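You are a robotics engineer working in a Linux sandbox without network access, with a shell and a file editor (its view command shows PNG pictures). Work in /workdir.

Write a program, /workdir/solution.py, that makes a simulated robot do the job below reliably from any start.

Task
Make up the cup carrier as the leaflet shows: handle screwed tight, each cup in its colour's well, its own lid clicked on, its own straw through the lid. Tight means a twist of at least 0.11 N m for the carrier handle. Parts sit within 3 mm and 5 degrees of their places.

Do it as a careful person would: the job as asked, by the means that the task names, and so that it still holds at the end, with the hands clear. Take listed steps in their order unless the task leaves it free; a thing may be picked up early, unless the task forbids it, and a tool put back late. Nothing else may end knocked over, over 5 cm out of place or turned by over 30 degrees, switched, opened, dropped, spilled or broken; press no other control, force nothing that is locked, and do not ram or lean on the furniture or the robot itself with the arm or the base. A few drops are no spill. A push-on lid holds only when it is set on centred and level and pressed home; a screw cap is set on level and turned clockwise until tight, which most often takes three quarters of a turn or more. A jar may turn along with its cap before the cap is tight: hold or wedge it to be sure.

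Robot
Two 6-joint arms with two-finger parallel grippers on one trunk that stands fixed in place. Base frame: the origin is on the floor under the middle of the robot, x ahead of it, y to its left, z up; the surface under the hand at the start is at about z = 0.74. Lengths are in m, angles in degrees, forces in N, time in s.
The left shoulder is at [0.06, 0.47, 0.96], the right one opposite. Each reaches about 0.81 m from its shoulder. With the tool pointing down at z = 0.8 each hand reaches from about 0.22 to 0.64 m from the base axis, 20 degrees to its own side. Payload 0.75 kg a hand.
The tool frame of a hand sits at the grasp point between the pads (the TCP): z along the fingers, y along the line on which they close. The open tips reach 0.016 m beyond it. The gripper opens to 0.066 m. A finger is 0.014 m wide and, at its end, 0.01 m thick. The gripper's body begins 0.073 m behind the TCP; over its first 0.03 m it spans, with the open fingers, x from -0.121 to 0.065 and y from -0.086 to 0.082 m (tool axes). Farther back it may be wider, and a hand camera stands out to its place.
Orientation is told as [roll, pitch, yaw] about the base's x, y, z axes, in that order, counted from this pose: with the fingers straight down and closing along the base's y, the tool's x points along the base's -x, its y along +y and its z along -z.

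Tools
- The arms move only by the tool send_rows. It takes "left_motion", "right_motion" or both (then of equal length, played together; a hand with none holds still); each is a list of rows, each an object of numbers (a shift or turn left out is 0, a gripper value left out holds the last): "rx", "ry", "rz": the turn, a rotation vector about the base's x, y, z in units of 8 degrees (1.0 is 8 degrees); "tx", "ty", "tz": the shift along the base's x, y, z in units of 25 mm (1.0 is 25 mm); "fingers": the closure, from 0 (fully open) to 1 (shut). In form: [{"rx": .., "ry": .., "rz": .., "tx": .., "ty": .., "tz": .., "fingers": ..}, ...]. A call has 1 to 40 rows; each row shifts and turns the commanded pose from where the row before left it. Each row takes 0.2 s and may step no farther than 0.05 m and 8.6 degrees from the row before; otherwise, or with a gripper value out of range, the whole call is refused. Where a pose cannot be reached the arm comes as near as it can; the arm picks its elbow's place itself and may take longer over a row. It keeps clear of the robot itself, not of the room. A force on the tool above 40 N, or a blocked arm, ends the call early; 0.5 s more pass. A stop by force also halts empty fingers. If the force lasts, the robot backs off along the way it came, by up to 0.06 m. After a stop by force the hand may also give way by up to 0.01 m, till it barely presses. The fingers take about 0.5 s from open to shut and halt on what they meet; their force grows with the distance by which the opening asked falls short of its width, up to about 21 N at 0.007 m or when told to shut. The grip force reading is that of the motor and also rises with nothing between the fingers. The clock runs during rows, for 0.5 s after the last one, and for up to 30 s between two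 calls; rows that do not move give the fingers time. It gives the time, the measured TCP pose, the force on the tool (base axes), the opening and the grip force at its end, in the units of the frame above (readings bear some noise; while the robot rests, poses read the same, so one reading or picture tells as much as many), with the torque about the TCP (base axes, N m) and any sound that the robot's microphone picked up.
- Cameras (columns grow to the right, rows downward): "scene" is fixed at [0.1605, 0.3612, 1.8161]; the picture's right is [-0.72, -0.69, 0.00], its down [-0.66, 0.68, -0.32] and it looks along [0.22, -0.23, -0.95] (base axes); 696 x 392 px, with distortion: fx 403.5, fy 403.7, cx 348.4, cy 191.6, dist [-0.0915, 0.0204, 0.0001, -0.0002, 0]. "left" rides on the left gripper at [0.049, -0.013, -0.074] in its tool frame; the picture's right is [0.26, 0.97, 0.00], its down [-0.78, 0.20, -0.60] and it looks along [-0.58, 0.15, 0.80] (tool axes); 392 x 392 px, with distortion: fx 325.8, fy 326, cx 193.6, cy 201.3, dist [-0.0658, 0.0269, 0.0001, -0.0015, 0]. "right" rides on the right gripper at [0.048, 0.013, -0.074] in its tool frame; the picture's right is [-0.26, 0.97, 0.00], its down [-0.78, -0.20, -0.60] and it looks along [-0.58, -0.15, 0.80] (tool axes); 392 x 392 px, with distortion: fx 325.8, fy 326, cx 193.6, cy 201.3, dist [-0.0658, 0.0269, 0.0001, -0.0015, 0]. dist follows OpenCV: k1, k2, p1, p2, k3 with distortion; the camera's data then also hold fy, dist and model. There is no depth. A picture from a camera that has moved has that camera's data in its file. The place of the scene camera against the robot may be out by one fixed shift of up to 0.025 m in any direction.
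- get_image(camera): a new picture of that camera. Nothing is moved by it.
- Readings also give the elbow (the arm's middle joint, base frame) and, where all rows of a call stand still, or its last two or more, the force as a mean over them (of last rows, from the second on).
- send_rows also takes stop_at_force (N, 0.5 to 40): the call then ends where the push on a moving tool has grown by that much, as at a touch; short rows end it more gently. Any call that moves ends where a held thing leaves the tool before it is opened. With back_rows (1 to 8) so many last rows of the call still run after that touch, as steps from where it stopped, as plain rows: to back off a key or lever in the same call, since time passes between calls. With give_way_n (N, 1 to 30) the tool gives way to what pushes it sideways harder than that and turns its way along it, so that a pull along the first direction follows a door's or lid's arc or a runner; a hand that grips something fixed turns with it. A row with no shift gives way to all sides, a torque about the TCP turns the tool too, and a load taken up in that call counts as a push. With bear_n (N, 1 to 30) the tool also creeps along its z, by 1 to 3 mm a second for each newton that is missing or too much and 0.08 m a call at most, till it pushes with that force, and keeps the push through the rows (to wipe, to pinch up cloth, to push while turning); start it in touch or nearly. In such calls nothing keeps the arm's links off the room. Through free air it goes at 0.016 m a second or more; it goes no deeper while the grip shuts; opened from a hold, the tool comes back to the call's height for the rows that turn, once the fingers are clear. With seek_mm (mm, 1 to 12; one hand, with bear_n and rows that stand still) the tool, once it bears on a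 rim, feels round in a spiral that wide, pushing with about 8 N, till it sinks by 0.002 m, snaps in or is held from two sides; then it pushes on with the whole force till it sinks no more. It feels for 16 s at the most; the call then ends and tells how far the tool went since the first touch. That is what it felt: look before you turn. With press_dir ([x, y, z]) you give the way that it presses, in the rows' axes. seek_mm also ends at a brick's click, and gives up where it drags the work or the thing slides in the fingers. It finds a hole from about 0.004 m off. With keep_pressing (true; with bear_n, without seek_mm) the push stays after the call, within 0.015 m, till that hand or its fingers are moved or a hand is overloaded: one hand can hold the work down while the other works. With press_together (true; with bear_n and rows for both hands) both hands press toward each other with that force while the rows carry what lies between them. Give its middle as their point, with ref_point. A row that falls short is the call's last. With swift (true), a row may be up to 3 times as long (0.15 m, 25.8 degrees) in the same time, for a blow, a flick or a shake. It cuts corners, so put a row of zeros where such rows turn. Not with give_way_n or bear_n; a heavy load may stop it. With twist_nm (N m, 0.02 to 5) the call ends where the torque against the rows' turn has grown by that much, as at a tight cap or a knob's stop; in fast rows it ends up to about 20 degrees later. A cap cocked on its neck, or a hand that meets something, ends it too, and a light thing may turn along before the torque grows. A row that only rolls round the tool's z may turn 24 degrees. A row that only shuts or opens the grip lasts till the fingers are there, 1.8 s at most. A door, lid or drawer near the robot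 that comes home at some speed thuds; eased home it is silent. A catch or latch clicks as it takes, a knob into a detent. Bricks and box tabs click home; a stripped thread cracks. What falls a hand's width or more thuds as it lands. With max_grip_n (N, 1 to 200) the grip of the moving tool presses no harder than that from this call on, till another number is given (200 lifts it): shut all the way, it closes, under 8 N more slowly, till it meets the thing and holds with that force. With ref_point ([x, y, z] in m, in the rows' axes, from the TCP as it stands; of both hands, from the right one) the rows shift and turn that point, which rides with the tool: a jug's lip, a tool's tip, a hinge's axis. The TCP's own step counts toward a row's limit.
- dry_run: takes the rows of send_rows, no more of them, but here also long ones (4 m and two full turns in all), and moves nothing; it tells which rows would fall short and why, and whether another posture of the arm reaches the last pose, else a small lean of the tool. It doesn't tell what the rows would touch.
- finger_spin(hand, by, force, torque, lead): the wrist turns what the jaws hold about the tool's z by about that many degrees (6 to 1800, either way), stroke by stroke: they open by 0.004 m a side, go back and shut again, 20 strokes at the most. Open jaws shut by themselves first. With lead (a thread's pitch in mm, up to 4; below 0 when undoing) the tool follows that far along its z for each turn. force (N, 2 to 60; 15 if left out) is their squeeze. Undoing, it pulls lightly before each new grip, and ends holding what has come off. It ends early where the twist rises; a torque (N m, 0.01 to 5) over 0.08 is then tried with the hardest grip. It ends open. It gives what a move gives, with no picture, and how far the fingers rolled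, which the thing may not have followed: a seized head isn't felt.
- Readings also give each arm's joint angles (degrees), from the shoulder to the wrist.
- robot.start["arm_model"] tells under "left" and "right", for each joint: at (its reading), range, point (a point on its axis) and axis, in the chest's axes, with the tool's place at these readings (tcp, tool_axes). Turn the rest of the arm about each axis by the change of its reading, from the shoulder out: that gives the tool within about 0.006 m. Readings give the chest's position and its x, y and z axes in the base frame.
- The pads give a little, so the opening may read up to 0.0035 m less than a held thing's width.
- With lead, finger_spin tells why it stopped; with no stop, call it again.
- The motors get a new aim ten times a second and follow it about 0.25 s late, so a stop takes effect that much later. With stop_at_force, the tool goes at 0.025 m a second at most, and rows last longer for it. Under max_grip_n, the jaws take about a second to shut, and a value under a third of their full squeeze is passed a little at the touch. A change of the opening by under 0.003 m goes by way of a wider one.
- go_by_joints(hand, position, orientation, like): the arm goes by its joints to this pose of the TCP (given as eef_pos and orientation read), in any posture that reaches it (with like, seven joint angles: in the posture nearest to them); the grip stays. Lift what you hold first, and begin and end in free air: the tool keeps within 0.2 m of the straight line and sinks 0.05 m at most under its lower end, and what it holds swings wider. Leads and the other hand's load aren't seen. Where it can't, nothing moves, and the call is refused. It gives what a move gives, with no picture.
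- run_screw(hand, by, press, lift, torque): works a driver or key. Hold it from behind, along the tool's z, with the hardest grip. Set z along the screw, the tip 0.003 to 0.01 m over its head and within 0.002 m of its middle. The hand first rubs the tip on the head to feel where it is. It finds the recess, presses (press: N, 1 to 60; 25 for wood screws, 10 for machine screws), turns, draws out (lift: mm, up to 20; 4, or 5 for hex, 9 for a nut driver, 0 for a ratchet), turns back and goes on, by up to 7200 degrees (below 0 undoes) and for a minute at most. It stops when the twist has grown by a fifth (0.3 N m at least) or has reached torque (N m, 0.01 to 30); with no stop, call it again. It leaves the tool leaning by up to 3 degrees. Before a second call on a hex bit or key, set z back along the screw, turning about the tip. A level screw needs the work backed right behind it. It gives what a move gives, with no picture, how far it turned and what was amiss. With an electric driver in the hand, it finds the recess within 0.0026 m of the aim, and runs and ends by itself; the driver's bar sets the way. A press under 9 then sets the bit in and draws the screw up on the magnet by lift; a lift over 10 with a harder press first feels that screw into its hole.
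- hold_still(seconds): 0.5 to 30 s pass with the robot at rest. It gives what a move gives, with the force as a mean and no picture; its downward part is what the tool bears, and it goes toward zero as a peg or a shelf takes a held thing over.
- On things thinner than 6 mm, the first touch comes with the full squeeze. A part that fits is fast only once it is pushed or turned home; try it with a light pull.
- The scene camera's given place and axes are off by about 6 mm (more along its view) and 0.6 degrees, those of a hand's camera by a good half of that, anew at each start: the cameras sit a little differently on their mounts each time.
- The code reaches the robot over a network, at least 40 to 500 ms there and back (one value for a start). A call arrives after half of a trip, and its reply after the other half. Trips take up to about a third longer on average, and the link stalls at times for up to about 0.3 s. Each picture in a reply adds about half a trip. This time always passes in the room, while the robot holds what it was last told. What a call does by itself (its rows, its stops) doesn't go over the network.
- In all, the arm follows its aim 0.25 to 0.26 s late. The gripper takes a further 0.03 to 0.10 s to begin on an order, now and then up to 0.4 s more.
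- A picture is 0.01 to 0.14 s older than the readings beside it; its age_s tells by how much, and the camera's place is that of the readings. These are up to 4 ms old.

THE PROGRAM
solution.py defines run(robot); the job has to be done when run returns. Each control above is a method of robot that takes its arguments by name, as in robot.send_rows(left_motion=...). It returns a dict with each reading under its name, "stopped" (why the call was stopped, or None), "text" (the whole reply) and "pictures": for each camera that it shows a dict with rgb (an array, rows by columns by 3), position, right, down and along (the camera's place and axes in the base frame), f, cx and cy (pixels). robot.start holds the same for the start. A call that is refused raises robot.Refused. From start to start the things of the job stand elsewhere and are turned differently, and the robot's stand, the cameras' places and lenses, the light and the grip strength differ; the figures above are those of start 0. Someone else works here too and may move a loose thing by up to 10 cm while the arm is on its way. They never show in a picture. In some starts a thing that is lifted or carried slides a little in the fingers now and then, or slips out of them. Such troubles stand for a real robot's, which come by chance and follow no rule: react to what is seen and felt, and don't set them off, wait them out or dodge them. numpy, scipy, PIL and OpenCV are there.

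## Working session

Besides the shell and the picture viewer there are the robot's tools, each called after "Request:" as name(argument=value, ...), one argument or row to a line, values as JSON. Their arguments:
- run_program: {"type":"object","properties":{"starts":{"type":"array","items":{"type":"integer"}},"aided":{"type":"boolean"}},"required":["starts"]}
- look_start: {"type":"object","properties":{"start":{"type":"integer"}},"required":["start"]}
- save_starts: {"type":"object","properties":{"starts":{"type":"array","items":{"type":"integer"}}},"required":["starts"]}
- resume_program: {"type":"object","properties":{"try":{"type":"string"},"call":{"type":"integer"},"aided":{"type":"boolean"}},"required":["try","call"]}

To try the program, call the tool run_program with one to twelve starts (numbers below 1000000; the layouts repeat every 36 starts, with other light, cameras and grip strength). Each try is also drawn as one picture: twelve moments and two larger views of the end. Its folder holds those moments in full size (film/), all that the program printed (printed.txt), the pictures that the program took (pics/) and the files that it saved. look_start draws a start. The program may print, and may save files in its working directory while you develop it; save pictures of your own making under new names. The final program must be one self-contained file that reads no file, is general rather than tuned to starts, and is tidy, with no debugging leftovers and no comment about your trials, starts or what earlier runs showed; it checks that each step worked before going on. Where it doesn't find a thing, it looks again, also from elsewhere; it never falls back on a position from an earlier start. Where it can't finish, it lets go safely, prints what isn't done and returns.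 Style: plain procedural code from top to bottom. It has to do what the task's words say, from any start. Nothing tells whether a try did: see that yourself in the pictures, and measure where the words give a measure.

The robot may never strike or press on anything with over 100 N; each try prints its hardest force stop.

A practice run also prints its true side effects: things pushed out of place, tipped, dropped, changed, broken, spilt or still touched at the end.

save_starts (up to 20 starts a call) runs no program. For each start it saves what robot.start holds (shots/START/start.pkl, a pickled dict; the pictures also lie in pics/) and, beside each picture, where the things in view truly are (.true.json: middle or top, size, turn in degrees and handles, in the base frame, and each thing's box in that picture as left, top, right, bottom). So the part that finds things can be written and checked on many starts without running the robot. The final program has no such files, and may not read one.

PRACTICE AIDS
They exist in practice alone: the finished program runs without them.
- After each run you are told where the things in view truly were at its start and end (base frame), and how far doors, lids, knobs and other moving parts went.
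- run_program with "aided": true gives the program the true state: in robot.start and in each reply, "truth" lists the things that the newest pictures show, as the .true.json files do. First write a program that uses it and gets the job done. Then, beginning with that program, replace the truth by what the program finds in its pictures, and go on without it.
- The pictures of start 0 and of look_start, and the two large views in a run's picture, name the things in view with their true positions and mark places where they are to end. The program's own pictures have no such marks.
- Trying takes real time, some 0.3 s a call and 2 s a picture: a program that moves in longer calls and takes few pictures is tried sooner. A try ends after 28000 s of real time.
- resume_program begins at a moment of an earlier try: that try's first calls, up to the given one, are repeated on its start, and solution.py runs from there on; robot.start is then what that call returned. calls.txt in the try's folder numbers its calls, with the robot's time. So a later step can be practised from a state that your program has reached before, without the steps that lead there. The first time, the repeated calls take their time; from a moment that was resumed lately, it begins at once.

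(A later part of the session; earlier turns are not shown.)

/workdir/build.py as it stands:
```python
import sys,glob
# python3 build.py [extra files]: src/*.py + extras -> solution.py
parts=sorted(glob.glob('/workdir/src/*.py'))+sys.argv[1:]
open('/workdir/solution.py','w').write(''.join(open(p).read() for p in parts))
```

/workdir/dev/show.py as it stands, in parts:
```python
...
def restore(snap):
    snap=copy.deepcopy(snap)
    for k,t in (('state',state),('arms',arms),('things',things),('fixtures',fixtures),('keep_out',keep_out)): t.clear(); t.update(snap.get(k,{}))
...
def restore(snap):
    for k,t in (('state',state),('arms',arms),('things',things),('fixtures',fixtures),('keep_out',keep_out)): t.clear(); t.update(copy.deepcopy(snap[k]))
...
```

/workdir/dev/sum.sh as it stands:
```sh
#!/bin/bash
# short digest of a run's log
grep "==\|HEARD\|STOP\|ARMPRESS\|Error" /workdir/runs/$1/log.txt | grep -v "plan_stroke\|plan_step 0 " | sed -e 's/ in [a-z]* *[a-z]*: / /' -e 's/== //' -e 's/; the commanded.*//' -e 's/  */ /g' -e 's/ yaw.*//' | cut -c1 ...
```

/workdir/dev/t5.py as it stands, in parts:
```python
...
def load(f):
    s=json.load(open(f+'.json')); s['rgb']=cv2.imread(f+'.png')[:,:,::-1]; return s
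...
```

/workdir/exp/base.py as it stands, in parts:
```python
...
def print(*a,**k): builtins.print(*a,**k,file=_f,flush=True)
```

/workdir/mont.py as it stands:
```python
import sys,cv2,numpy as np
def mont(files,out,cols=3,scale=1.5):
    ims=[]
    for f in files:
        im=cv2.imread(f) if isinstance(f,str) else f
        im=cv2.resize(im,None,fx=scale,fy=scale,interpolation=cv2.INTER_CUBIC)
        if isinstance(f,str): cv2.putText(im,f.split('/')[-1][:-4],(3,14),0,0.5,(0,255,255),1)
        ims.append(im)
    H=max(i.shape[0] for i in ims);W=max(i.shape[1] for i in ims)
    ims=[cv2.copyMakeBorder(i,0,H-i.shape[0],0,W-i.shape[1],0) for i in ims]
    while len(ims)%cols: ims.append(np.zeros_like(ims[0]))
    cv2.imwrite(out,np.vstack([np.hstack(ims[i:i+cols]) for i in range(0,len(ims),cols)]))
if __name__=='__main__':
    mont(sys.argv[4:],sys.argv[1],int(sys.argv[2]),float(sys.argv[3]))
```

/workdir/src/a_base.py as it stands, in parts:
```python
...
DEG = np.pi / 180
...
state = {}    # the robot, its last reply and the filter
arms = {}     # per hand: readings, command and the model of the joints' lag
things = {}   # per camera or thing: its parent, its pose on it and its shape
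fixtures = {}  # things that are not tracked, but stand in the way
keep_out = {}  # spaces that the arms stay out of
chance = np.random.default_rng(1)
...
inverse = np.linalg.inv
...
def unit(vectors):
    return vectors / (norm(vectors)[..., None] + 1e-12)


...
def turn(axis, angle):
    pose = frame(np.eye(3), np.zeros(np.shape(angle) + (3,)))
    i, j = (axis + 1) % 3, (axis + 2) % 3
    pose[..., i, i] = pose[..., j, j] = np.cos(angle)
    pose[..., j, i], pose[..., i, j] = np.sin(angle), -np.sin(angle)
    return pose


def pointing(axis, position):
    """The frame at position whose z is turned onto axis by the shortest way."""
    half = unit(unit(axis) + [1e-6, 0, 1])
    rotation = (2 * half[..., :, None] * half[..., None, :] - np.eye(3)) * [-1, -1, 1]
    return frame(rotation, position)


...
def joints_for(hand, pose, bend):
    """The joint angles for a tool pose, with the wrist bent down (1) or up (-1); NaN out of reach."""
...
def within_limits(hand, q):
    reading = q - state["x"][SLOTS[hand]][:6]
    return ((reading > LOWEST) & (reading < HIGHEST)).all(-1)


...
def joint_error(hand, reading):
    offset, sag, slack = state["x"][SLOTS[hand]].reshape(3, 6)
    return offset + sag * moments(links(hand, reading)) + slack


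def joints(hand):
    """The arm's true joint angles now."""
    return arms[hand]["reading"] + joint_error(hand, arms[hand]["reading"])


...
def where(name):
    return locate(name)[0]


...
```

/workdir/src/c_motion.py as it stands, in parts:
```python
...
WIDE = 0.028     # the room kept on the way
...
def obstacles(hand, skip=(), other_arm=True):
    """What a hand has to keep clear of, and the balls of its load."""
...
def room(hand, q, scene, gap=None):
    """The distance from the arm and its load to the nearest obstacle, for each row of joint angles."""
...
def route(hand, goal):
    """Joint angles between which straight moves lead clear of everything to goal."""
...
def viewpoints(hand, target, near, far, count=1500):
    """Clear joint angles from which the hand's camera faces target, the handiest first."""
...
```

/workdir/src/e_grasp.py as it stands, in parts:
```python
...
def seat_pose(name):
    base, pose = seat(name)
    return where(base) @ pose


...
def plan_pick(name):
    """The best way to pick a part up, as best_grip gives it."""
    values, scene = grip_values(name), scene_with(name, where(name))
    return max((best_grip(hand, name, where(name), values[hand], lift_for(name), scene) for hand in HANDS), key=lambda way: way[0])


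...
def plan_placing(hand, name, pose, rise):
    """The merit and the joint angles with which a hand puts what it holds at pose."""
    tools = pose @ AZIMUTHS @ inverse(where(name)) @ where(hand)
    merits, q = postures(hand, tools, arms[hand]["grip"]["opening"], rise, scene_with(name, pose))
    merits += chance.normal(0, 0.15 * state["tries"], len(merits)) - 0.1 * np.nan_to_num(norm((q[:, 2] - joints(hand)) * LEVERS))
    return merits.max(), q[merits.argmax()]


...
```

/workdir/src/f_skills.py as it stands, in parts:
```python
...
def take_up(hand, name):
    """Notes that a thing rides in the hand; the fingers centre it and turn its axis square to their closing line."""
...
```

View /workdir/runs/030_start87/film.png

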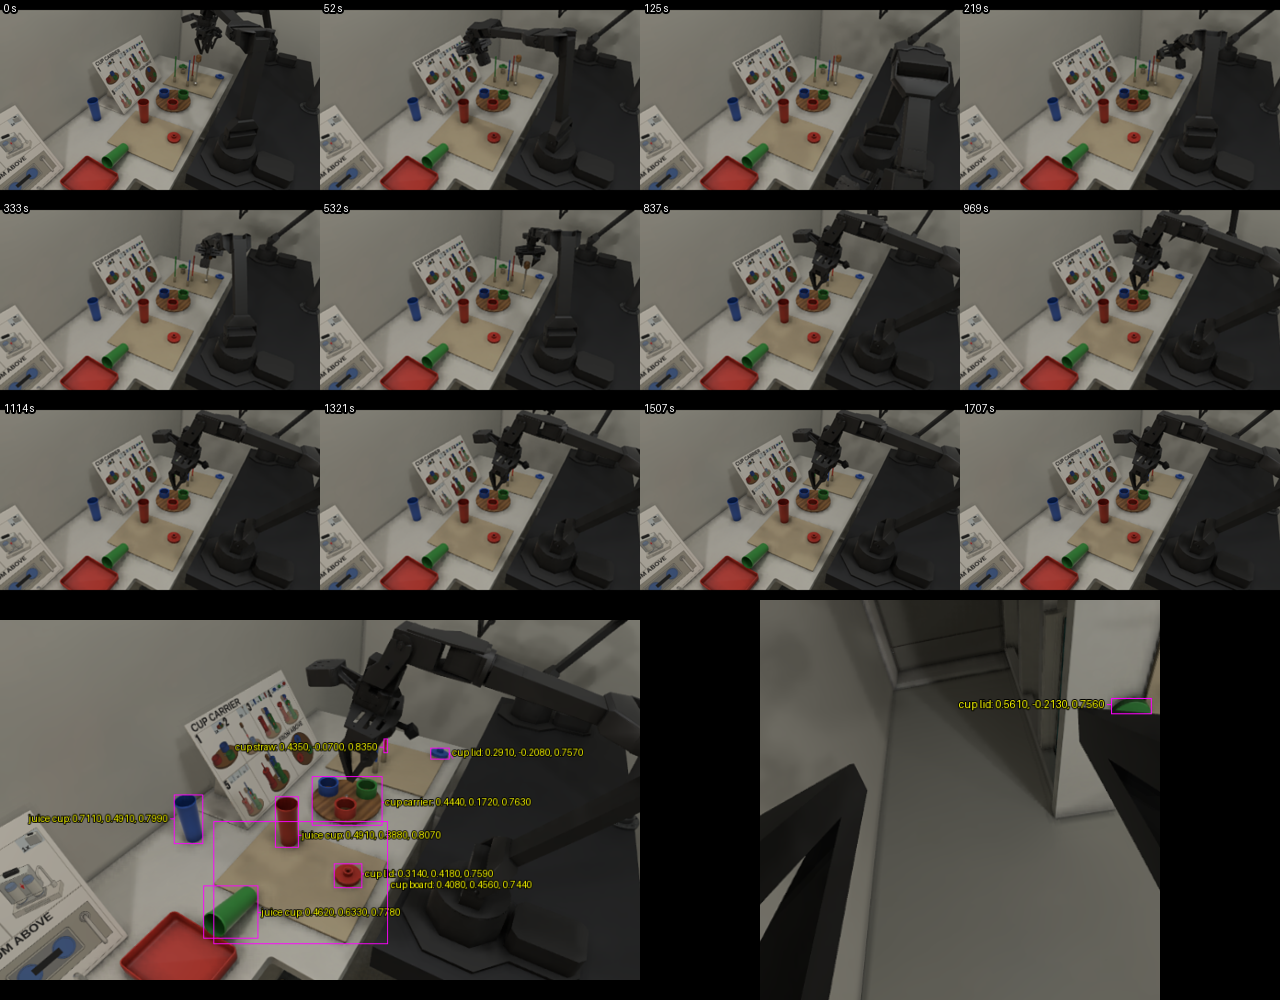

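```bash
cd /workdir; awk -F'[][ ]' '$2>=65 && $2<=72' runs/030_start87/log.txt | cut -c1-170; dev/sum.sh 030_start87 140 | grep -v "before easing" | sed -n '10,60p'
```

```text
[65 424s]   fingers 0 left gap 30.6 grip 28.5 F [2.0, -5.5, 0.5] T [0.16, 0.1, 0.19]
[65 424s] == close_on left handle h181 t-45 gap 30.6 q [-64.  31.  82.  41.  35. 120.]
[66 426s]   move left 4 err [ 0.45  0.68 -4.9 ] dq [ 0.03  0.42  0.1   0.2   0.   -0.32] q [-63.  29.  79.  38.  38. 125.] F [0.7, -1.7, -1.8]
[67 434s]   move left 22 err [ 1.54  1.93 -0.51] dq [ 0.36  0.17 -0.29 -0.28  0.23  0.33] q [-54.  27.  80.  45.  80.  76.] F [-2.7, 4.3, -3.2]
[68 440s]     obs left  carrier True 0.85/76 [448.5 171.7 763.1] err [ 4.5 -0.3  0.1] tilt 0.2/0 yaw -96.0 age 0
[69 443s] == SETBACK in install the handle is not where it should be
[70 445s]   move left 1 err [ 0.37 -0.6   1.75] dq [-0.01  0.02 -0.37 -0.02  0.24 -0.15] q [-54.  27.  80.  45.  80.  75.] F [2.5, -4.7, -0.1]
[71 458s]   move right 15 err [ 1.   -0.47 -2.3 ] dq [-0.13  0.17  0.23  0.22 -0.16 -0.15] q [37. 25. 78. 58. 70. 38.] F [1.7, 1.3, -0.8]
[125 654s] close_on left handle h181 t-45 gap 30.8 q [-66. 41. 63. 22. 34. 149.]
[134 678s] put_down [355.7 6.8 847.1] err [ 3.7 -0.2 -0.9] tilt 0.3/0
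[145 697s] close_on left handle h180 t-30 gap 30.8 q [-63. 24. 87. 21. 44. 137.]
[153 717s] put_down [364. -38.4 846.9] err [ 4. -1.4 -1.1] tilt 0.4/0
[161 737s] close_on left handle h180 t-30 gap 30.7 q [ -55. 31. 75. -18. 48. -145.]
[170 764s] put_down [332.2 15.6 847.6] err [ 4.2 -1.4 -0.4] tilt 0.3/0
[177 779s] close_on left handle h180 t15 gap 29.4 q [-59. 27. 77. 1. 61. -4.]
[185 799s] put_down [333.2 58. 838.1] err [ 4.2 -1. -1.9] tilt 0.2/0
[192 814s] close_on left handle h180 t-15 gap 28.8 q [-62. 26. 81. 15. 69. 106.]
[201 836s] put_down [337.3 37.5 847.2] err [ 4.3 -1.5 -0.8] tilt 0.9/0
[209 853s] close_on left handle h180 t0 gap 29.1 q [-58. 33. 66. -0. 81. 132.]
[217 881s] put_down [319.2 1.8 846.9] err [ 3.2 -0.2 -1.1] tilt 0.3/0
[225 897s] close_on left handle h180 t-30 gap 30.6 q [ -54. 23. 88. -27. 48. -125.]
[233 916s] put_down [366.5 -42.7 848. ] err [ 3.5 -0.7 0. ] tilt 0.1/0
[240 934s] close_on left handle h180 t-30 gap 30.9 q [ -53. 35. 69. -23. 54. -132.]
[248 951s] put_down [338.2 -7.2 847.3] err [ 3.2 -1.2 -0.7] tilt 0.2/0
[259 972s] close_on left handle h180 t-15 gap 30.9 q [ -57. 32. 68. -9. 67. -143.]
[266 991s] HEARD thud, thud
[267 992s] put_down [330.6 42.6 847.2] err [-2.4 3.6 -0.8] tilt 0.8/0
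[271 1004s] SETBACK in close_on the handle is not where it was
[323 1327s] look_again missing ['handle'] done 0
[323 1327s] SETBACK in work the handle is not to be seen
[373 1724s] look_again missing ['handle'] done 0
[373 1724s] SETBACK in work the handle is not to be seen
[423 2082s] look_again missing ['handle'] done 0
[423 2082s] SETBACK in work the handle is not to be seen
[473 2258s] look_again missing ['handle'] done 0
[473 2258s] SETBACK in work the handle is not to be seen
[523 2459s] look_again missing ['handle'] done 0
[523 2459s] SETBACK in work the handle is not to be seen
```

```bash
cd /workdir; dev/sum.sh 030_start80 150 | grep -v "before easing" | head -50; awk -F'[][ ]' '$2>=64 && $2<=76' runs/030_start80/log.txt | cut -c1-170 | head -30
```

```text
[57 418s] survey missing []
[64 458s] close_on right handle h181 t-45 gap 29.6 q [ 20. 28. 86. 44. 35. 115.]
[76 520s] hover handle [-1.1 -0.5 36.6] tilt 0.1 q [ 50. 35. 69. 29. 38. 138.]
[77 523s] lower 5.5: 6.8 handle [-2.2 0.9 20.3] tilt 0.4
[79 527s] lower 24.5: 22.1 handle [ 0.4 -0.1 35.6] tilt 0.1
[91 605s] SETBACK in install the handle is not where it should be
[99 642s] look_again missing [] done 0
[117 700s] hover handle [ 1.5 -0.2 37.7] tilt 0.4 q [ 48. 34. 70. 33. 39. 133.]
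[118 702s] lower 5.5: 17.6 handle [-4.5 3.9 31.1] tilt 1.2
[119 704s] lower 2.5: 17.3 handle [-7.9 5.2 30.8] tilt 1.8
[120 706s] lower 24.5: 26.1 handle [-1.4 0.9 39.6] tilt 0.3
[126 730s] hover handle [-0.2 0.5 37.8] tilt 0.0 q [ 49. 33. 73. 35. 36. 130.]
[127 733s] lower 5.5: 7.2 handle [-1.6 0.8 20.7] tilt 0.3
[129 737s] lower 24.5: 25.3 handle [ 2. -0.2 38.8] tilt 0.1
[141 808s] SETBACK in install the handle is not where it should be
[150 849s] look_again missing [] done 0
[158 882s] put_down [ 403. -108.4 852. ] err [-76. 54.6 90. ] tilt 0.8/88
[161 890s] SETBACK in close_on the handle is not where it was
[174 969s] look_again missing [] done 0
[180 997s] STOP stopped in row 7 (right hand): the force on the tool passed its limit at 40 N (the readings are from after the stop)
[180 997s] SETBACK in close_on the right arm was stopped: stopped in row 7 (right hand): the force on the tool passed its limit at 40 N (the readings 
[195 1057s] look_again missing [] done 0
[205 1086s] SETBACK in close_on the right hand did not get hold of the handle
[222 1218s] look_again missing [] done 0
[234 1260s] close_on right handle h182 t-90 gap 28.7 q [ 23. 46. 78. 31. 38. -158.]
[235 1261s] STOP stopped in row 4 (right hand): the held thing left the tool
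[235 1261s] SETBACK in pick the right arm was stopped: stopped in row 4 (right hand): the held thing left the tool
[251 1418s] look_again missing [] done 0
[251 1421s] SETBACK in plan_step no hand can take the handle to its place
[263 1497s] look_again missing [] done 0
[263 1499s] SETBACK in plan_step no hand can take the handle to its place
[64 458s]   fingers 0 right gap 29.6 grip 33.0 F [0.2, 0.7, 0.3] T [-0.09, 0.14, 0.14]
[64 458s] == close_on right handle h181 t-45 gap 29.6 q [ 20.  28.  86.  44.  35. 115.]
[65 461s]   move right 4 err [-1.06 -0.22 -4.38] dq [ 0.01  0.21  0.41  0.23 -0.2  -0.56] q [ 20.  26.  84.  40.  38. 120.] F [7.8, 2.5, -0.9]
[66 468s]   move right 24 err [-2.14  1.04 -3.63] dq [ 0.26  0.17  0.29 -0.12 -0.27  0.1 ] q [ 50.  35.  68.  28.  39. 140.] F [-2.1, -1.3, -2.8]
[67 471s]     obs right carrier True 0.88/109 [433.6  62.1 764.7] err [ 4.6 -3.9  1.7] tilt 0.2/0 yaw -86.0 age 0
[69 488s]   move left 18 err [-0.05  0.7   0.71] dq [-0.04 -0.25  0.26 -0.42 -0.3   0.05] q [-48.   8. 129. -66.  17.  17.] F [-0.2, -1.4, 0.7]
[70 492s]     obs left  carrier True 0.97/228 [432.9  62.7 764.5] err [ 3.9 -3.3  1.5] tilt 0.2/0 yaw -86.0 age 0
[70 493s]     obs left  handle True 0.91/51 [430.1  64.5 883.4] err [ 3.1 -2.5  3.4] tilt 0.5/0 yaw 102.0 age 0
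[71 506s]   move left 21 err [-0.27  0.38  0.8 ] dq [ 0.02 -0.14  0.2  -0.54  0.12  0.61] q [ -25.    6.  129. -115.   33.  -60.] F [2.5, -0.9, 0.7]
[72 510s]     obs left  carrier True 0.98/237 [432.7  63.2 764.9] err [ 3.7 -2.8  1.9] tilt 0.4/0 yaw -86.0 age 0
[72 512s]     obs left  handle True 0.87/52 [430.7  64.3 884.4] err [ 3.7 -2.7  3.4] tilt 0.4/0 yaw 101.0 age 0
[73 514s]   move right 2 err [ 0.6  -1.32 -2.99] dq [-0.07  0.08  0.32 -0.11 -0.2  -0.01] q [ 50.  35.  69.  29.  38. 139.] F [2.9, 2.9, -1.3]
[74 516s]   move right 1 err [ 0.57 -0.65 -1.57] dq [ 0.01  0.09  0.01 -0.5  -0.02  0.5 ] q [ 50.  35.  68.  28.  38. 139.] F [0.9, 0.3, -1.9]
[75 518s]   move right 1 err [-0.22 -0.07 -1.53] dq [-0.01  0.02  0.31  0.33 -0.33 -0.39] q [ 50.  35.  68.  29.  38. 138.] F [4.4, 5.0, -1.1]
[76 519s]     obs left  carrier True 0.97/241 [432.9  63.8 764.8] err [ 3.9 -2.2  1.8] tilt 0.5/0 yaw -86.0 age 0
[76 519s]     obs left  handle True 0.89/47 [432.   63.2 878.2] err [ 4.  -2.8  4.2] tilt 0.6/0 yaw 101.0 age 0
[76 519s]     obs left  red cup True 1.00/29 [428.9 262.3 808.6] err [ 3.9 -1.7  1.6] tilt 0.4/0 yaw 12.0 age 0
[76 519s]     obs left  green straw True 1.00/22 [ 578.6 -119.5  839.6] err [ 3.6 -4.5  4.6] tilt 0.7/0 yaw -90.0 age 0
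[76 520s]     obs left  blue lid True 1.00/33 [ 318.  -304.6  755.7] err [ 1.  -4.6 -0.3] tilt 10.0/10 yaw -14.0 age 0
[76 520s]     obs left  blue straw True 1.00/57 [ 487.8 -113.9  837.4] err [ 2.8 -3.9  2.4] tilt 0.5/0 yaw -90.0 age 0
[76 520s] == hover handle in carrier: [-1.1 -0.5 36.6] tilt 0.1 q [ 50.  35.  69.  29.  38. 138.]
```

```bash
cd /workdir; awk -F'[][ ]' '$2>=77 && $2<=160' runs/030_start80/log.txt | grep "handle\|move\|HEARD\|fingers" | grep -v "look_again" | sed -e 's/dq \[[^]]*\]//' -e 's/  */ /g' | cut -c1-140 | head -100
```

```text
[77 523s] move right 5 err [0.19 0.95 1.3 ] q [ 50. 36. 70. 32. 35. 135.] F [1.7, 1.8, 0.2]
[77 523s] == lower 5.5: 6.8 handle in carrier: [-2.2 0.9 20.3] tilt 0.4
[78 524s] obs left handle True 0.87/56 [432. 65.6 860.6] err [ 3. -0.4 2.6] tilt 3.2/0 yaw 101.0 age 0
[79 527s] move right 5 err [-0.01 -0.24 -2.41] q [ 50. 36. 66. 25. 41. 141.] F [1.2, 1.3, -2.6]
[79 527s] == lower 24.5: 22.1 handle in carrier: [ 0.4 -0.1 35.6] tilt 0.1
[81 536s] obs left handle True 0.88/56 [432.6 71.4 879.6] err [3.6 7.4 4.6] tilt 6.2/2 yaw 100.0 age 1
[82 545s] move left 19 err [-1.6 1.63 -2.69] q [-44. 6. 117. -42. 37. -22.] F [0.2, -0.1, -1.0]
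[83 548s] obs left handle False 0.38/51 [433.8 71. 880.3] err [3.8 8. 5.3] tilt 6.1/2 yaw 99.0 age 0
[84 557s] move left 5 err [-0.77 1.51 -2.2 ] q [-51. 4. 110. -20. 46. -43.] F [-3.6, 3.8, -3.8]
[85 561s] obs left handle True 0.80/68 [423.3 63.6 880.5] err [-6.7 0.6 4.5] tilt 6.8/2 yaw 99.0 age 0
[86 573s] move left 31 err [-0.46 0.35 0.16] q [ -22. 23. 97. -64. 43. -117.] F [-3.8, 1.5, 0.7]
[87 576s] obs left handle False 0.48/30 [423.8 63.9 881.3] err [-6.2 0.9 5.3] tilt 6.7/2 yaw 99.0 age 0
[88 587s] move left 16 err [-0.12 1.53 0.84] q [-27. 40. 69. -53. 78. -66.] F [-4.8, 3.6, -0.1]
[89 590s] obs left handle True 0.79/73 [428.1 62.8 880.7] err [-1.9 -0.2 3.7] tilt 3.7/2 yaw 99.0 age 0
[90 602s] move left 18 err [0.13 0.32 1.17] q [-28. 36. 68. -37. 95. -3.] F [3.4, -3.2, 0.4]
[91 605s] obs left handle False 0.53/26 [428.3 62.8 881.1] err [-1.7 -0.2 4.1] tilt 3.6/2 yaw 99.0 age 0
[91 605s] == SETBACK in install the handle is not where it should be
[92 607s] move right 1 err [-0.06 0.32 -2.06] q [ 50. 36. 65. 25. 41. 141.] F [5.6, 6.3, -1.0]
[93 610s] move left 16 err [-1.14 1.27 1.3 ] q [ 5. -35. 115. -0. 85. 0.] F [2.0, 0.3, 2.6]
[94 620s] move left 22 err [-0.29 0.2 -1.28] q [ -19. 17. 85. -36. 64. -134.] F [-2.5, 1.5, -1.0]
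[96 630s] move left 35 err [-3.18 0.79 2.52] q [-88. 28. 74. 20. 82. -93.] F [-0.2, 0.5, -0.5]
[98 637s] move left 30 err [-1.8 1.77 2.01] q [ 6. -35. 115. -0. 85. 0.] F [-0.3, -0.9, 1.9]
[99 639s] obs left handle True 0.89/38 [434. 59.5 885. ] err [ 3. -2.5 5. ] tilt 2.4/2 yaw 99.0 age 0
[99 640s] obs left handle True 0.93/36 [434.4 59.6 884.3] err [ 3.4 -2.4 4.3] tilt 1.8/2 yaw 99.0 age 0
[99 642s] handle right [434.5 59.8 884.3] err [ 3.5 -2.2 4.3] tilt 1.8/2 yaw 99.0 age 0
[100 645s] move right 3 err [-0.31 -0.4 -6.01] q [ 49. 34. 70. 31. 39. 134.] F [1.7, 0.6, -4.0]
[103 657s] move left 15 err [ 0.92 -0.17 0.45] q [-37. 13. 98. -32. 67. -7.] F [-0.5, 1.0, 0.2]
[104 660s] obs left handle True 0.86/52 [429.4 54.8 880.5] err [ 2.4 -2.2 4.5] tilt 0.9/0 yaw 101.0 age 0
[105 669s] move left 23 err [-1.42 -0.78 -2.98] q [-26. 35. 69. -19. 64. 145.] F [8.5, -3.9, 0.8]
[106 671s] obs left handle True 0.93/37 [428.6 52.5 881.4] err [ 1.6 -4.5 3.4] tilt 0.5/0 yaw 101.0 age 0
[107 680s] move left 20 err [ 0.63 0.04 -2.69] q [-29. 5. 113. -35. 63. 26.] F [1.9, -1.0, -2.1]
[108 684s] obs left handle True 0.87/41 [431. 53.1 884.2] err [ 4. -3.9 5.2] tilt 1.1/0 yaw 101.0 age 0
[109 686s] move right 1 err [ 0.26 -1.88 -5.06] q [ 48. 35. 70. 32. 40. 133.] F [-4.0, -4.9, -4.3]
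[110 688s] move right 2 err [ 0.99 -0.71 -2.81] q [ 48. 35. 70. 32. 39. 133.] F [0.4, -1.0, -2.5]
[111 689s] move right 1 err [ 0.16 -1.08 -1.85] q [ 48. 35. 70. 32. 40. 133.] F [-3.6, -3.7, -4.3]
[112 690s] move right 1 err [ 1.54 0.03 -0.76] q [ 48. 35. 70. 33. 39. 133.] F [7.2, 8.5, -0.8]
[113 692s] obs left handle True 0.87/39 [433. 55.8 878.7] err [ 4. -4.2 4.7] tilt 1.0/1 yaw 101.0 age 0
[114 695s] move right 1 err [-1.09 -0.87 -1.36] q [ 48. 34. 71. 33. 39. 133.] F [1.2, 0.6, -2.7]
[115 696s] move right 1 err [-0.59 -0.68 -0.16] q [ 48. 34. 70. 33. 39. 133.] F [-4.1, -3.6, -3.4]
[116 698s] move right 1 err [-0.95 -0.27 0.26] q [ 48. 34. 70. 33. 39. 133.] F [1.7, 2.3, -2.0]
[117 699s] obs left handle True 0.87/42 [430.5 54.9 879.7] err [ 4.5 -5.1 4.7] tilt 0.5/2 yaw 101.0 age 0
[117 700s] == hover handle in carrier: [ 1.5 -0.2 37.7] tilt 0.4 q [ 48. 34. 70. 33. 39. 133.]
[118 702s] move right 5 err [ 1.95 1.39 11.94] q [ 48. 35. 71. 36. 37. 130.] F [4.9, 5.1, 3.9]
[118 702s] == lower 5.5: 17.6 handle in carrier: [-4.5 3.9 31.1] tilt 1.2
[119 704s] move right 4 err [ 1.84 3.23 14.6 ] q [ 48. 35. 72. 37. 36. 129.] F [0.2, -0.9, 3.3]
[119 704s] == lower 2.5: 17.3 handle in carrier: [-7.9 5.2 30.8] tilt 1.8
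[120 706s] move right 3 err [0.23 0.92 1.57] q [ 48. 34. 70. 33. 39. 133.] F [3.9, 5.3, -2.7]
[120 706s] == lower 24.5: 26.1 handle in carrier: [-1.4 0.9 39.6] tilt 0.3
[122 712s] obs left handle True 0.94/40 [430.2 52.6 881.6] err [ 4.2 -5.4 4.6] tilt 2.6/2 yaw 100.0 age 0
[123 723s] move left 20 err [-0.49 -0.78 -1.25] q [-17. 30. 90. -74. 68. -74.] F [1.0, 0.6, -1.3]
[124 726s] obs left handle True 0.89/46 [429.2 55.1 882. ] err [ 3.2 -1.9 5. ] tilt 1.4/2 yaw 100.0 age 0
[125 728s] move right 2 err [ 0.47 -0.15 -0.12] q [ 49. 33. 73. 35. 36. 130.] F [-2.0, -0.7, -3.1]
[126 730s] obs left handle True 0.88/48 [431.1 55.4 880.2] err [ 4.1 -1.6 5.2] tilt 0.7/0 yaw 100.0 age 0
[126 730s] == hover handle in carrier: [-0.2 0.5 37.8] tilt 0.0 q [ 49. 33. 73. 35. 36. 130.]
[127 733s] move right 5 err [0.19 0.86 1.7 ] q [ 49. 35. 74. 37. 33. 127.] F [2.3, 3.0, -0.4]
[127 733s] == lower 5.5: 7.2 handle in carrier: [-1.6 0.8 20.7] tilt 0.3
[128 735s] obs left handle True 0.72/47 [431.8 57.4 861.3] err [ 3.8 -1.6 3.3] tilt 2.4/0 yaw 100.0 age 0
[129 737s] move right 5 err [-0.33 -1.65 0.8 ] q [ 49. 34. 71. 32. 38. 133.] F [-4.2, -4.8, -3.2]
[129 737s] == lower 24.5: 25.3 handle in carrier: [ 2. -0.2 38.8] tilt 0.1
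[131 743s] obs left handle True 0.85/52 [432.9 59.1 882.8] err [5.9 3.1 3.8] tilt 5.7/1 yaw 99.0 age 0
[132 753s] move left 20 err [-0.17 -0.59 0.71] q [-44. 12. 115. -55. 30. -20.] F [0.7, -0.8, 0.6]
[133 757s] obs left handle False 0.46/35 [433.6 60.3 885.5] err [6.6 3.3 5.5] tilt 6.0/1 yaw 99.0 age 0
[134 766s] move left 6 err [-1.44 -0.59 -1.64] q [-43. 13. 123. -71. 26. 16.] F [-1.1, 1.0, 0.1]
[135 771s] obs left handle False 0.40/39 [433.9 60.5 885.7] err [5.9 3.5 4.7] tilt 6.0/1 yaw 99.0 age 0
[136 778s] move left 5 err [-1.58 0.34 -0.6 ] q [-41. 14. 119. -71. 30. -4.] F [-1.3, 1.5, -0.5]
[137 783s] obs left handle False 0.38/37 [434. 60.8 886.2] err [6. 3.8 5.2] tilt 6.1/1 yaw 99.0 age 0
[138 793s] move left 6 err [ 1.15 -0.13 -0.81] q [-47. 17. 117. -47. 21. -4.] F [2.2, -2.3, -1.6]
[139 798s] obs left handle False 0.38/51 [434.1 60.8 886.3] err [6.1 3.8 4.3] tilt 6.1/1 yaw 99.0 age 0
[140 806s] move left 5 err [ 1.04 -0.62 -2.29] q [-53. 4. 124. -39. 20. -30.] F [2.6, -3.9, -2.0]
[141 808s] obs left handle False 0.53/52 [434.2 60.7 886.4] err [6.2 3.7 4.4] tilt 6.1/1 yaw 99.0 age 0
[141 808s] == SETBACK in install the handle is not where it should be
[142 810s] move right 1 err [ 0.27 -0.47 -0.04] q [ 49. 34. 70. 32. 38. 134.] F [1.7, 0.6, -2.5]
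[143 814s] move left 16 err [-1.95 1.9 3.02] q [ 6. -35. 115. -0. 85. 0.] F [2.4, 0.6, 4.2]
[144 826s] move left 22 err [ 0.55 1.34 -0.12] q [-33. 19. 76. 11. 73. 100.] F [0.8, -0.8, -0.5]
[146 833s] move left 30 err [-2.68 -1.83 -0.55] q [-102. 38. 81. 82. 79. 128.] F [0.7, 2.0, -0.8]
[149 844s] move left 42 err [-2.26 1.46 -0.33] q [ 5. -35. 115. 0. 85. 0.] F [-1.7, 0.0, -4.0]
[150 847s] obs left handle True 0.93/42 [433.3 62.7 889.4] err [5.3 4.7 4.4] tilt 6.2/0 yaw 99.0 age 0
[150 847s] obs left handle False 0.39/19 [433.3 62.7 889.4] err [5.3 4.7 4.4] tilt 6.2/0 yaw 99.0 age 0
[150 849s] handle right [433.4 62.6 889.4] err [5.4 4.6 4.4] tilt 6.2/0 yaw 99.0 age 0
[152 871s] move right 47 err [0.92 0.11 3.4 ] q [ 62. 29. 77. -40. 80. -77.] F [1.8, 1.1, -2.6]
[153 874s] move right 8 err [-0.53 1.07 4.22] q [ 62. 30. 80. -41. 76. -75.] F [-0.5, -1.5, -1.6]
[154 876s] move right 3 err [ 1.59 1.39 11.78] q [ 62. 30. 80. -42. 76. -75.] F [2.6, 7.3, 7.6]
[156 878s] fingers 0.055999999999999994 right gap 56.0 grip 0.0 F [-1.1, 0.2, -1.1] T [0.06, 0.07, -0.04]
[157 880s] move right 8 err [-0.16 0.52 2.18] q [ 68. 28. 74. -40. 86. -76.] F [1.5, 3.0, -0.5]
[158 881s] obs right handle False 0.04/94 [ 403. -108.4 852. ] err [-76. 54.6 90. ] tilt 0.8/88 yaw 67.0 age 0
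[158 884s] == plan_step 0 handle
[159 886s] fingers 0.055999999999999994 right gap 56.0 grip 0.0 F [0.7, 3.7, -0.2] T [-0.19, -0.02, -0.1]
[160 888s] move right 4 err [-1.28 1.03 3.01] q [ 70. 21. 86. -48. 77. -77.] F [-0.7, 1.6, -0.5]
```

View /workdir/runs/030_start80/film.png

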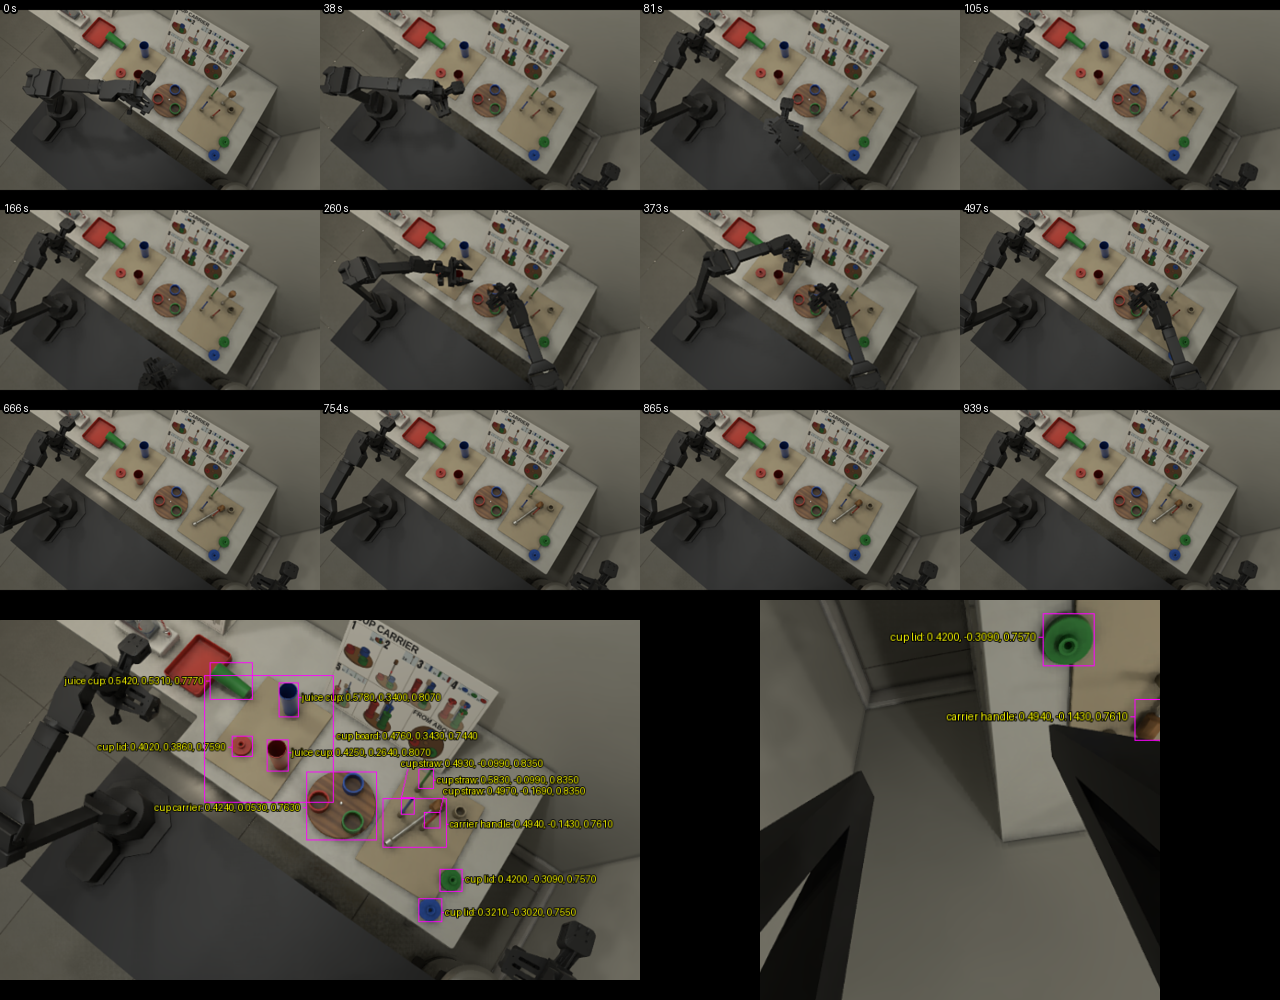

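```bash
cd /workdir; for r in runs/02[789]_* runs/030_*; do echo -n "$(basename $r): "; grep "== close_on\|== put_down\|== hand_over\|SETBACK" $r/log.txt | awk '/close_on/&&!/SETBACK/{n=$6; if($6!="handle") n=$7} /== put_down/{printf "put(%s %s) ", n, $(NF-4)} /== hand_over/{printf "over(%s) ", n} /SETBACK/{printf "S "}' | cut -c1-200; echo; done; echo; for r in runs/02[789]_* runs/030_*; do echo -n "$(basename $r): "; grep "== lower" $r/log.txt | awk '{k=$7; if(k!="handle") k=$8; if($5=="5.5:"||$5=="23.5:"||$5=="1.0:"||$5=="121.0:") c[k]++} END{printf "h%d c%d l%d s%d", c["handle"],c["cup"],c["lid"],c["straw"]}'; echo; done | paste - - - 
```

```text
027_start50: S S 

027_start54: S over(cup) 

028_start38: S S S S S S S S 

028_start49: S S over(lid) S S S S S S S 

028_start55: over(cup) 

028_start68: over(cup) 

029_start1001: S over(handle) S S S S S S S S S S S 

029_start1002: S S S S S S S S S S S S 

029_start1003: S S S 

029_start1014: S S S S S S S S S S S 

029_start57: S 

029_start70: 
029_start74: over(cup) S 

029_start85: put(lid 5.1/14) 

030_start2032: put(lid 3.5/0) 

030_start72: S 

030_start73: 
030_start75: 
030_start76: 
030_start77: 
030_start79: 
030_start80: S S put(handle 0.8/88) S S S S S S 

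030_start81: 
030_start82: 
030_start84: put(lid 1.4/0) 

030_start87: S S put(handle 0.4/0) put(handle 0.7/0) put(handle 0.3/0) put(handle 0.4/0) put(handle 0.3/0) put(handle 0.2/0) put(handle 0.9/0) put(handle 0.3/0) put(handle 0.1/0) put(handle 0.2/0) put(handle 0.8/0


027_start50: h1 c3 l3 s3	027_start54: h1 c4 l3 s3	028_start38: h1 c2 l0 s0
028_start49: h1 c3 l2 s0	028_start55: h1 c3 l3 s3	028_start68: h1 c3 l3 s3
029_start1001: h1 c3 l3 s2	029_start1002: h4 c3 l2 s0	029_start1003: h1 c3 l3 s3
029_start1014: h1 c5 l2 s0	029_start57: h1 c3 l3 s3	029_start70: h3 c3 l3 s3
029_start74: h1 c3 l3 s3	029_start85: h3 c3 l3 s3	030_start2032: h0 c0 l0 s0
030_start72: h1 c3 l3 s3	030_start73: h5 c5 l3 s3	030_start75: h1 c3 l3 s3
030_start76: h3 c3 l3 s3	030_start77: h5 c4 l3 s3	030_start79: h1 c3 l3 s3
030_start80: h3 c0 l0 s0	030_start81: h1 c4 l3 s3	030_start82: h1 c3 l3 s3
030_start84: h1 c3 l3 s3	030_start87: h0 c0 l0 s0	
```

```bash
cd /workdir; python3 build.py; cd dev; cat >> show.py <<'E'
def checkpoint(run,label):
    n,snap,reply,truth=pickle.load(open('/workdir/runs/%s/cp_%s.pkl'%(run,label),'rb')); restore(snap); state['reply']=reply
def be_at(hand,q): arms[hand]['reading']=q-joint_error(hand,q)
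E
cat > t52.py <<'E'
from show import *
checkpoint('030_start87','survey')
n='handle'; m,hand,grip,st=plan_pick(n); print(m,hand)
be_at(hand,st[0]); arms[hand]['grip']=grip; arms[hand]['gap']=.03; take_up(hand,n); be_at(hand,st[2])
m,st=plan_placing(hand,n,seat_pose(n),.03); print(m,st[2]/DEG, joints('right')/DEG, where('right')[:3,3])
arms[hand]['plans']=list(st); be_at(hand,st[2])
print('room of right now',room('right',joints('right')[None],obstacles('right')))
for k in range(3):
    v=viewpoints('right',where(n)[:3,3],.13,.35); print(len(v))
    for q in v[:3]:
        try: print(len(route('right',q)))
        except Setback as e: print(e)
E
python3 t52.py
```

```text
2.745105882056377 left
1.4487793876386725 [-54.68   27.251  80.463  45.657  79.789  75.146] [  4.848 -35.242 115.364   0.245  84.999  -0.085] [ 0.282 -0.45   1.098]
room of right now [0.038]
1
2
0
0
```

```bash
cd /workdir; for r in 030_start73 030_start77 030_start76 029_start70 029_start85; do echo $r; grep "handle" runs/$r/log.txt | awk '/== hover/{on=1} /install DONE/{print; exit} on' | grep "== \|obs" | awk '/== lower 24.5/{skip=1; next} /== hover/{skip=0} !skip' | sed -e 's/ in carrier://' -e 's/ q \[.*//' -e 's/ yaw.*//' -e 's/  */ /g' | cut -c1-110; done
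```

```text
030_start73
[78 521s] == hover handle [ 0.6 -0.1 35.6] tilt 0.2
[79 524s] == lower 5.5: 6.6 handle [ 0.2 0.1 20.1] tilt 0.2
[80 526s] obs left handle True 0.88/53 [435.6 -16.3 860.8] err [-0.4 -2.3 2.8] tilt 0.7/0
[82 531s] == press 7.6 handle [-0.6 -3.7 21.1] tilt 1.1
[83 535s] obs left handle True 0.90/54 [433.2 -16.1 860.8] err [-1.8 -2.1 2.8] tilt 2.2/0
[93 573s] == hover handle [ 1. -0.2 37. ] tilt 0.3
[94 577s] == lower 5.5: 16.6 handle [-0.2 8.5 30.1] tilt 1.3
[95 579s] == lower 2.5: 16.7 handle [-1.7 10.9 30.2] tilt 1.8
[104 618s] == hover handle [ 1.3 -0. 37.3] tilt 0.6
[105 621s] == lower 5.5: 16.3 handle [-0.2 8.7 29.8] tilt 1.3
[106 623s] == lower 2.5: 16.6 handle [-0.9 10.8 30.1] tilt 1.7
[116 655s] == hover handle [-0.1 -1. 37.4] tilt 0.2
[117 658s] == lower 5.5: 18.7 handle [-1.1 7.9 32.2] tilt 1.4
[118 659s] == lower 2.5: 18.9 handle [-1.9 10.3 32.4] tilt 1.8
[128 699s] == hover handle [ 0.4 -0.5 37. ] tilt 0.1
[129 701s] == lower 5.5: 7.4 handle [ 0.5 -0.4 20.9] tilt 0.4
[130 704s] obs left handle True 0.78/53 [436.9 -16.7 860. ] err [ 1.9 -1.7 2. ] tilt 0.5/0
[132 707s] == press 6.1 handle [ 0.9 -3. 19.6] tilt 0.7
[133 709s] obs left handle True 0.79/54 [435.3 -16.5 859.6] err [ 2.3 -1.5 1.6] tilt 0.4/0
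[136 714s] obs right handle True 0.94/55 [435.7 -15.5 857.6] err [ 2.7 -0.5 -0.4] tilt 0.4/0
[137 715s] obs left handle True 0.84/82 [435.2 -16.2 859.3] err [ 2.2 -1.2 1.3] tilt 0.4/0
[137 716s] == install DONE handle [-0. -0.1 18.7] tilt 0.1 | [434.8 -16. 859.1] err [ 1.8 -1. 1.1] tilt 0.4/0
030_start77
[86 522s] == hover handle [ 3.2 -2.4 36.6] tilt 1.0
[87 524s] == lower 5.5: 18.4 handle [ 3.9 -2.5 31.9] tilt 1.1
[88 526s] == lower 2.5: 18.4 handle [ 4.6 -3.2 31.9] tilt 1.4
[102 594s] == hover handle [-0.2 0.8 38.4] tilt 0.1
[103 596s] == lower 5.5: 6.3 handle [ 0.7 -0.3 19.8] tilt 0.2
[104 598s] obs left handle True 0.82/38 [487.4 138.7 859.9] err [1.4 4.7 1.9] tilt 0.3/0
[106 601s] == press 6.6 handle [-0.5 0.5 20.1] tilt 0.5
[107 602s] obs left handle True 0.83/36 [487.2 136.9 860.8] err [1.2 2.9 2.8] tilt 2.6/0
[126 672s] == hover handle [-1.1 3.2 20.4] tilt 1.7
[127 674s] == lower 5.5: 5.0 handle [ 0.7 1.3 18.5] tilt 0.2
[128 676s] obs left handle False 0.53/46 [475.9 130.4 861. ] err [-1.1 5.4 1. ] tilt 1.1/1
[140 727s] == hover handle [-0. 0.8 21. ] tilt 1.0
[141 729s] == lower 5.5: 2.5 handle [-0.4 2.1 16. ] tilt 0.4
[142 731s] obs left handle True 0.87/49 [469.7 120.1 857.4] err [-0.3 5.1 -0.6] tilt 1.0/0
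[144 735s] == press 0.5 handle [-2.3 5.1 14. ] tilt 1.1
[145 737s] obs left handle True 0.92/48 [465.1 116.4 857.9] err [-3.9 2.4 -0.1] tilt 3.2/0
[160 783s] == hover handle [-2.1 0.1 21.8] tilt 0.9
[161 785s] == lower 5.5: 0.8 handle [-0.3 3.1 14.3] tilt 0.6
[162 786s] obs left handle True 0.79/30 [463.7 114.3 862.7] err [-0.3 6.3 1.7] tilt 1.8/2
[164 789s] == press -3.0 handle [-0.9 6. 10.5] tilt 1.8
[165 792s] obs left handle True 0.73/30 [459.9 113.8 858.9] err [-0.1 5.8 0.9] tilt 0.3/0
[168 798s] obs right handle True 0.90/82 [460.2 114.2 862.5] err [0.2 6.2 4.5] tilt 0.3/0
[169 799s] obs left handle True 0.75/31 [458.7 114.5 856. ] err [-1.3 6.5 -2. ] tilt 0.1/0
[169 799s] == install DONE handle [ 0.6 0.3 16.1] tilt 0.5 | [458.8 114.1 856.3] err [-1.2 6.1 -1.7] tilt 0.0/
030_start76
[81 489s] == hover handle [-1.5 -3.1 38.7] tilt 0.2
[82 491s] == lower 5.5: 19.6 handle [-8.7 2.8 33.1] tilt 1.8
[83 494s] == lower 2.5: 19.7 handle [-10.3 3.7 33.2] tilt 2.3
[93 533s] == hover handle [-0.8 -0.8 39. ] tilt 0.2
[94 535s] == lower 5.5: 7.1 handle [ 0.4 -0.4 20.6] tilt 0.1
[95 538s] obs left handle True 0.90/46 [413.9 103.6 861.4] err [-0.1 -5.4 2.4] tilt 0.4/1
[97 541s] == press 5.8 handle [ 3.8 -2.4 19.3] tilt 1.0
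[98 544s] obs left handle True 0.92/46 [411.9 101.3 860.9] err [-1.1 -7.7 2.9] tilt 2.0/0
[111 610s] == hover handle [ 1.4 -0.2 37. ] tilt 0.2
[112 613s] == lower 5.5: 5.1 handle [ 0.3 -0.3 18.6] tilt 0.2
[113 616s] obs left handle True 0.82/38 [414.5 105.6 862.7] err [ 0.5 -3.4 4.7] tilt 0.3/0
[115 620s] == press 6.7 handle [ 0.9 -0.4 20.2] tilt 0.2
[116 623s] obs left handle True 0.84/34 [414.1 105.3 863.2] err [ 0.1 -3.7 5.2] tilt 0.3/0
[119 628s] obs right handle True 0.86/83 [415.9 104.7 860.3] err [ 1.9 -4.3 2.3] tilt 0.4/0
[120 630s] obs left handle True 0.89/48 [414.8 105.4 862.6] err [ 0.8 -3.6 4.6] tilt 0.4/0
[120 630s] == install DONE handle [-0.1 -0.4 20.4] tilt 0.3 | [414.8 105.4 862.7] err [ 0.8 -3.6 4.7] tilt 0.4
029_start70
[77 396s] == hover handle [ 0.1 -0.6 35.9] tilt 0.0
[78 398s] == lower 5.5: 5.6 handle [-0.3 0.7 19.1] tilt 0.3
[79 400s] obs left handle True 0.87/50 [486.1 -10.4 859.4] err [-3.9 -0.4 1.4] tilt 1.5/0
[81 403s] == press 5.8 handle [-0.6 -2.1 19.3] tilt 1.3
[82 404s] obs left handle True 0.89/50 [488.3 -11.3 859.9] err [-1.7 -1.3 1.9] tilt 3.0/0
[94 447s] == hover handle [ 1.3 -0.2 38.2] tilt 0.1
[95 449s] == lower 5.5: 15.0 handle [ 6.1 -6.3 28.5] tilt 1.4
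[96 451s] == lower 2.5: 14.9 handle [ 7.5 -8.8 28.4] tilt 1.7
[106 481s] == hover handle [ 0.3 -1.1 37.9] tilt 0.2
[107 483s] == lower 5.5: 6.6 handle [-0.6 -0.3 20.1] tilt 0.3
[108 485s] obs left handle True 0.92/53 [484.1 -11.2 859.7] err [-4.9 0.8 1.7] tilt 0.2/0
[110 489s] == press 5.2 handle [-0.9 0.5 18.7] tilt 0.3
[111 490s] obs left handle True 0.92/53 [484.3 -11. 859.4] err [-4.7 1. 1.4] tilt 0.5/0
[114 496s] obs right handle True 0.92/60 [484.6 -10.5 858.2] err [-4.4 1.5 0.2] tilt 0.2/0
[115 498s] obs left handle True 0.92/74 [485.6 -12.3 858.9] err [-3.4 -0.3 0.9] tilt 0.4/0
[115 498s] == install DONE handle [-1.3 -1.4 18.2] tilt 0.2 | [485.4 -12.5 859. ] err [-3.6 -0.5 1. ] tilt 0.4
029_start85
[85 413s] == hover handle [-0.4 0.5 37.4] tilt 0.2
[86 416s] == lower 5.5: 18.6 handle [-7. 0.2 32.1] tilt 1.5
[87 418s] == lower 2.5: 18.4 handle [-7.9 0.6 31.9] tilt 1.5
[97 451s] == hover handle [ 1.3 0.7 36.3] tilt 0.2
[98 453s] == lower 5.5: 5.5 handle [-0.2 0.3 19. ] tilt 0.1
[99 455s] obs left handle True 0.89/61 [433.8 83.3 858.5] err [-1.2 -1.7 0.5] tilt 0.4/0
[101 458s] == press 4.6 handle [ 4.2 -0.7 18.1] tilt 1.0
[102 460s] obs left handle True 0.88/60 [433. 82.2 858.1] err [-2. -2.8 0.1] tilt 0.9/0
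[109 489s] == hover handle [ 0.3 -0.4 37.4] tilt 0.1
[110 491s] == lower 5.5: 5.3 handle [-0.1 -0.1 18.8] tilt 0.1
[111 493s] obs left handle True 0.80/46 [434.4 84.7 859.9] err [ 0.4 -0.3 1.9] tilt 0.7/0
[113 497s] == press 5.8 handle [ 1.3 0.2 19.3] tilt 0.4
[114 498s] obs left handle True 0.81/45 [434.5 83.7 859.4] err [ 0.5 -0.3 1.4] tilt 0.6/0
[117 504s] obs right handle True 0.95/108 [434.5 85.7 857.3] err [ 0.5 0.7 -0.7] tilt 0.3/0
[118 505s] obs left handle True 0.79/69 [434.7 84.7 859.1] err [ 0.7 -0.3 1.1] tilt 0.3/0
[118 505s] == install DONE handle [ 0. -0.1 18. ] tilt 0.2 | [434.6 84.7 859.1] err [ 0.6 -0.3 1.1] tilt 0.3/0
```

```bash
cd /workdir/dev; cat >> t52.py <<'E'
hand='right'; target=where(n)[:3,3]
for near,far in ((.13,.35),(.35,.5)):
    count=6000
    ways = unit(chance.normal(size=(count, 3))); ways[:, 2] = np.abs(ways[:, 2])
    eyes = pointing(-ways, target + ways * chance.uniform(near, far, (count, 1))) @ turn(2, chance.uniform(0, 2 * np.pi, count))
    q = joints_for(hand, eyes @ inverse(things[hand + " camera"]["base"]), 1)
    a=within_limits(hand,q); b=a&(q[:, 4] > 15 * DEG) & (np.abs(q[:, 3]) < 120 * DEG); q=q[b]
    sc=obstacles(hand)
    print(a.sum(),b.sum(),(room(hand,q,sc)>WIDE).sum(),(room(hand,q,sc|dict(arm=None))>WIDE).sum())
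    for nm in set(sc['solids']['name']):
        k=(room(hand,q,obstacles(hand,[nm]))>WIDE).sum()
        print(' ',nm,k,end='')
    print()
print(keep_out.keys(), fixtures['leaflet'][0][:3,3], joints('left')/DEG, where('left')[:3,3], where('left')[:3,2], where('left')[:3,0])
E
python3 t52.py | tail -6
```

```text
0
882 576 1 131
  camera pole 1  leaflet's stand 1  blue cup 1  next workplace 1  green straw 1  red cup 1  handle 1  blue lid 1  rack 1  red straw 20  green cup 1  green lid 1  blue straw 1  side wall 1  leaflet 1  trunk 14  next leaflet 1  red lid 1  carrier 1  back wall 1  tray 1
1237 933 376 645
  camera pole 376  leaflet's stand 376  blue cup 376  next workplace 376  green straw 377  red cup 376  handle 376  blue lid 377  rack 384  red straw 402  green cup 376  green lid 379  blue straw 376  side wall 376  leaflet 376  trunk 495  next leaflet 376  red lid 376  carrier 376  back wall 376  tray 376
dict_keys(['camera pole', 'side wall', 'back wall', 'next leaflet', 'next workplace']) [0.619 0.202 0.74 ] [-54.68   27.253  80.463  45.653  79.79   75.146] [0.445 0.169 0.966] [ 0.551  0.44  -0.709] [0.555 0.442 0.705]
```

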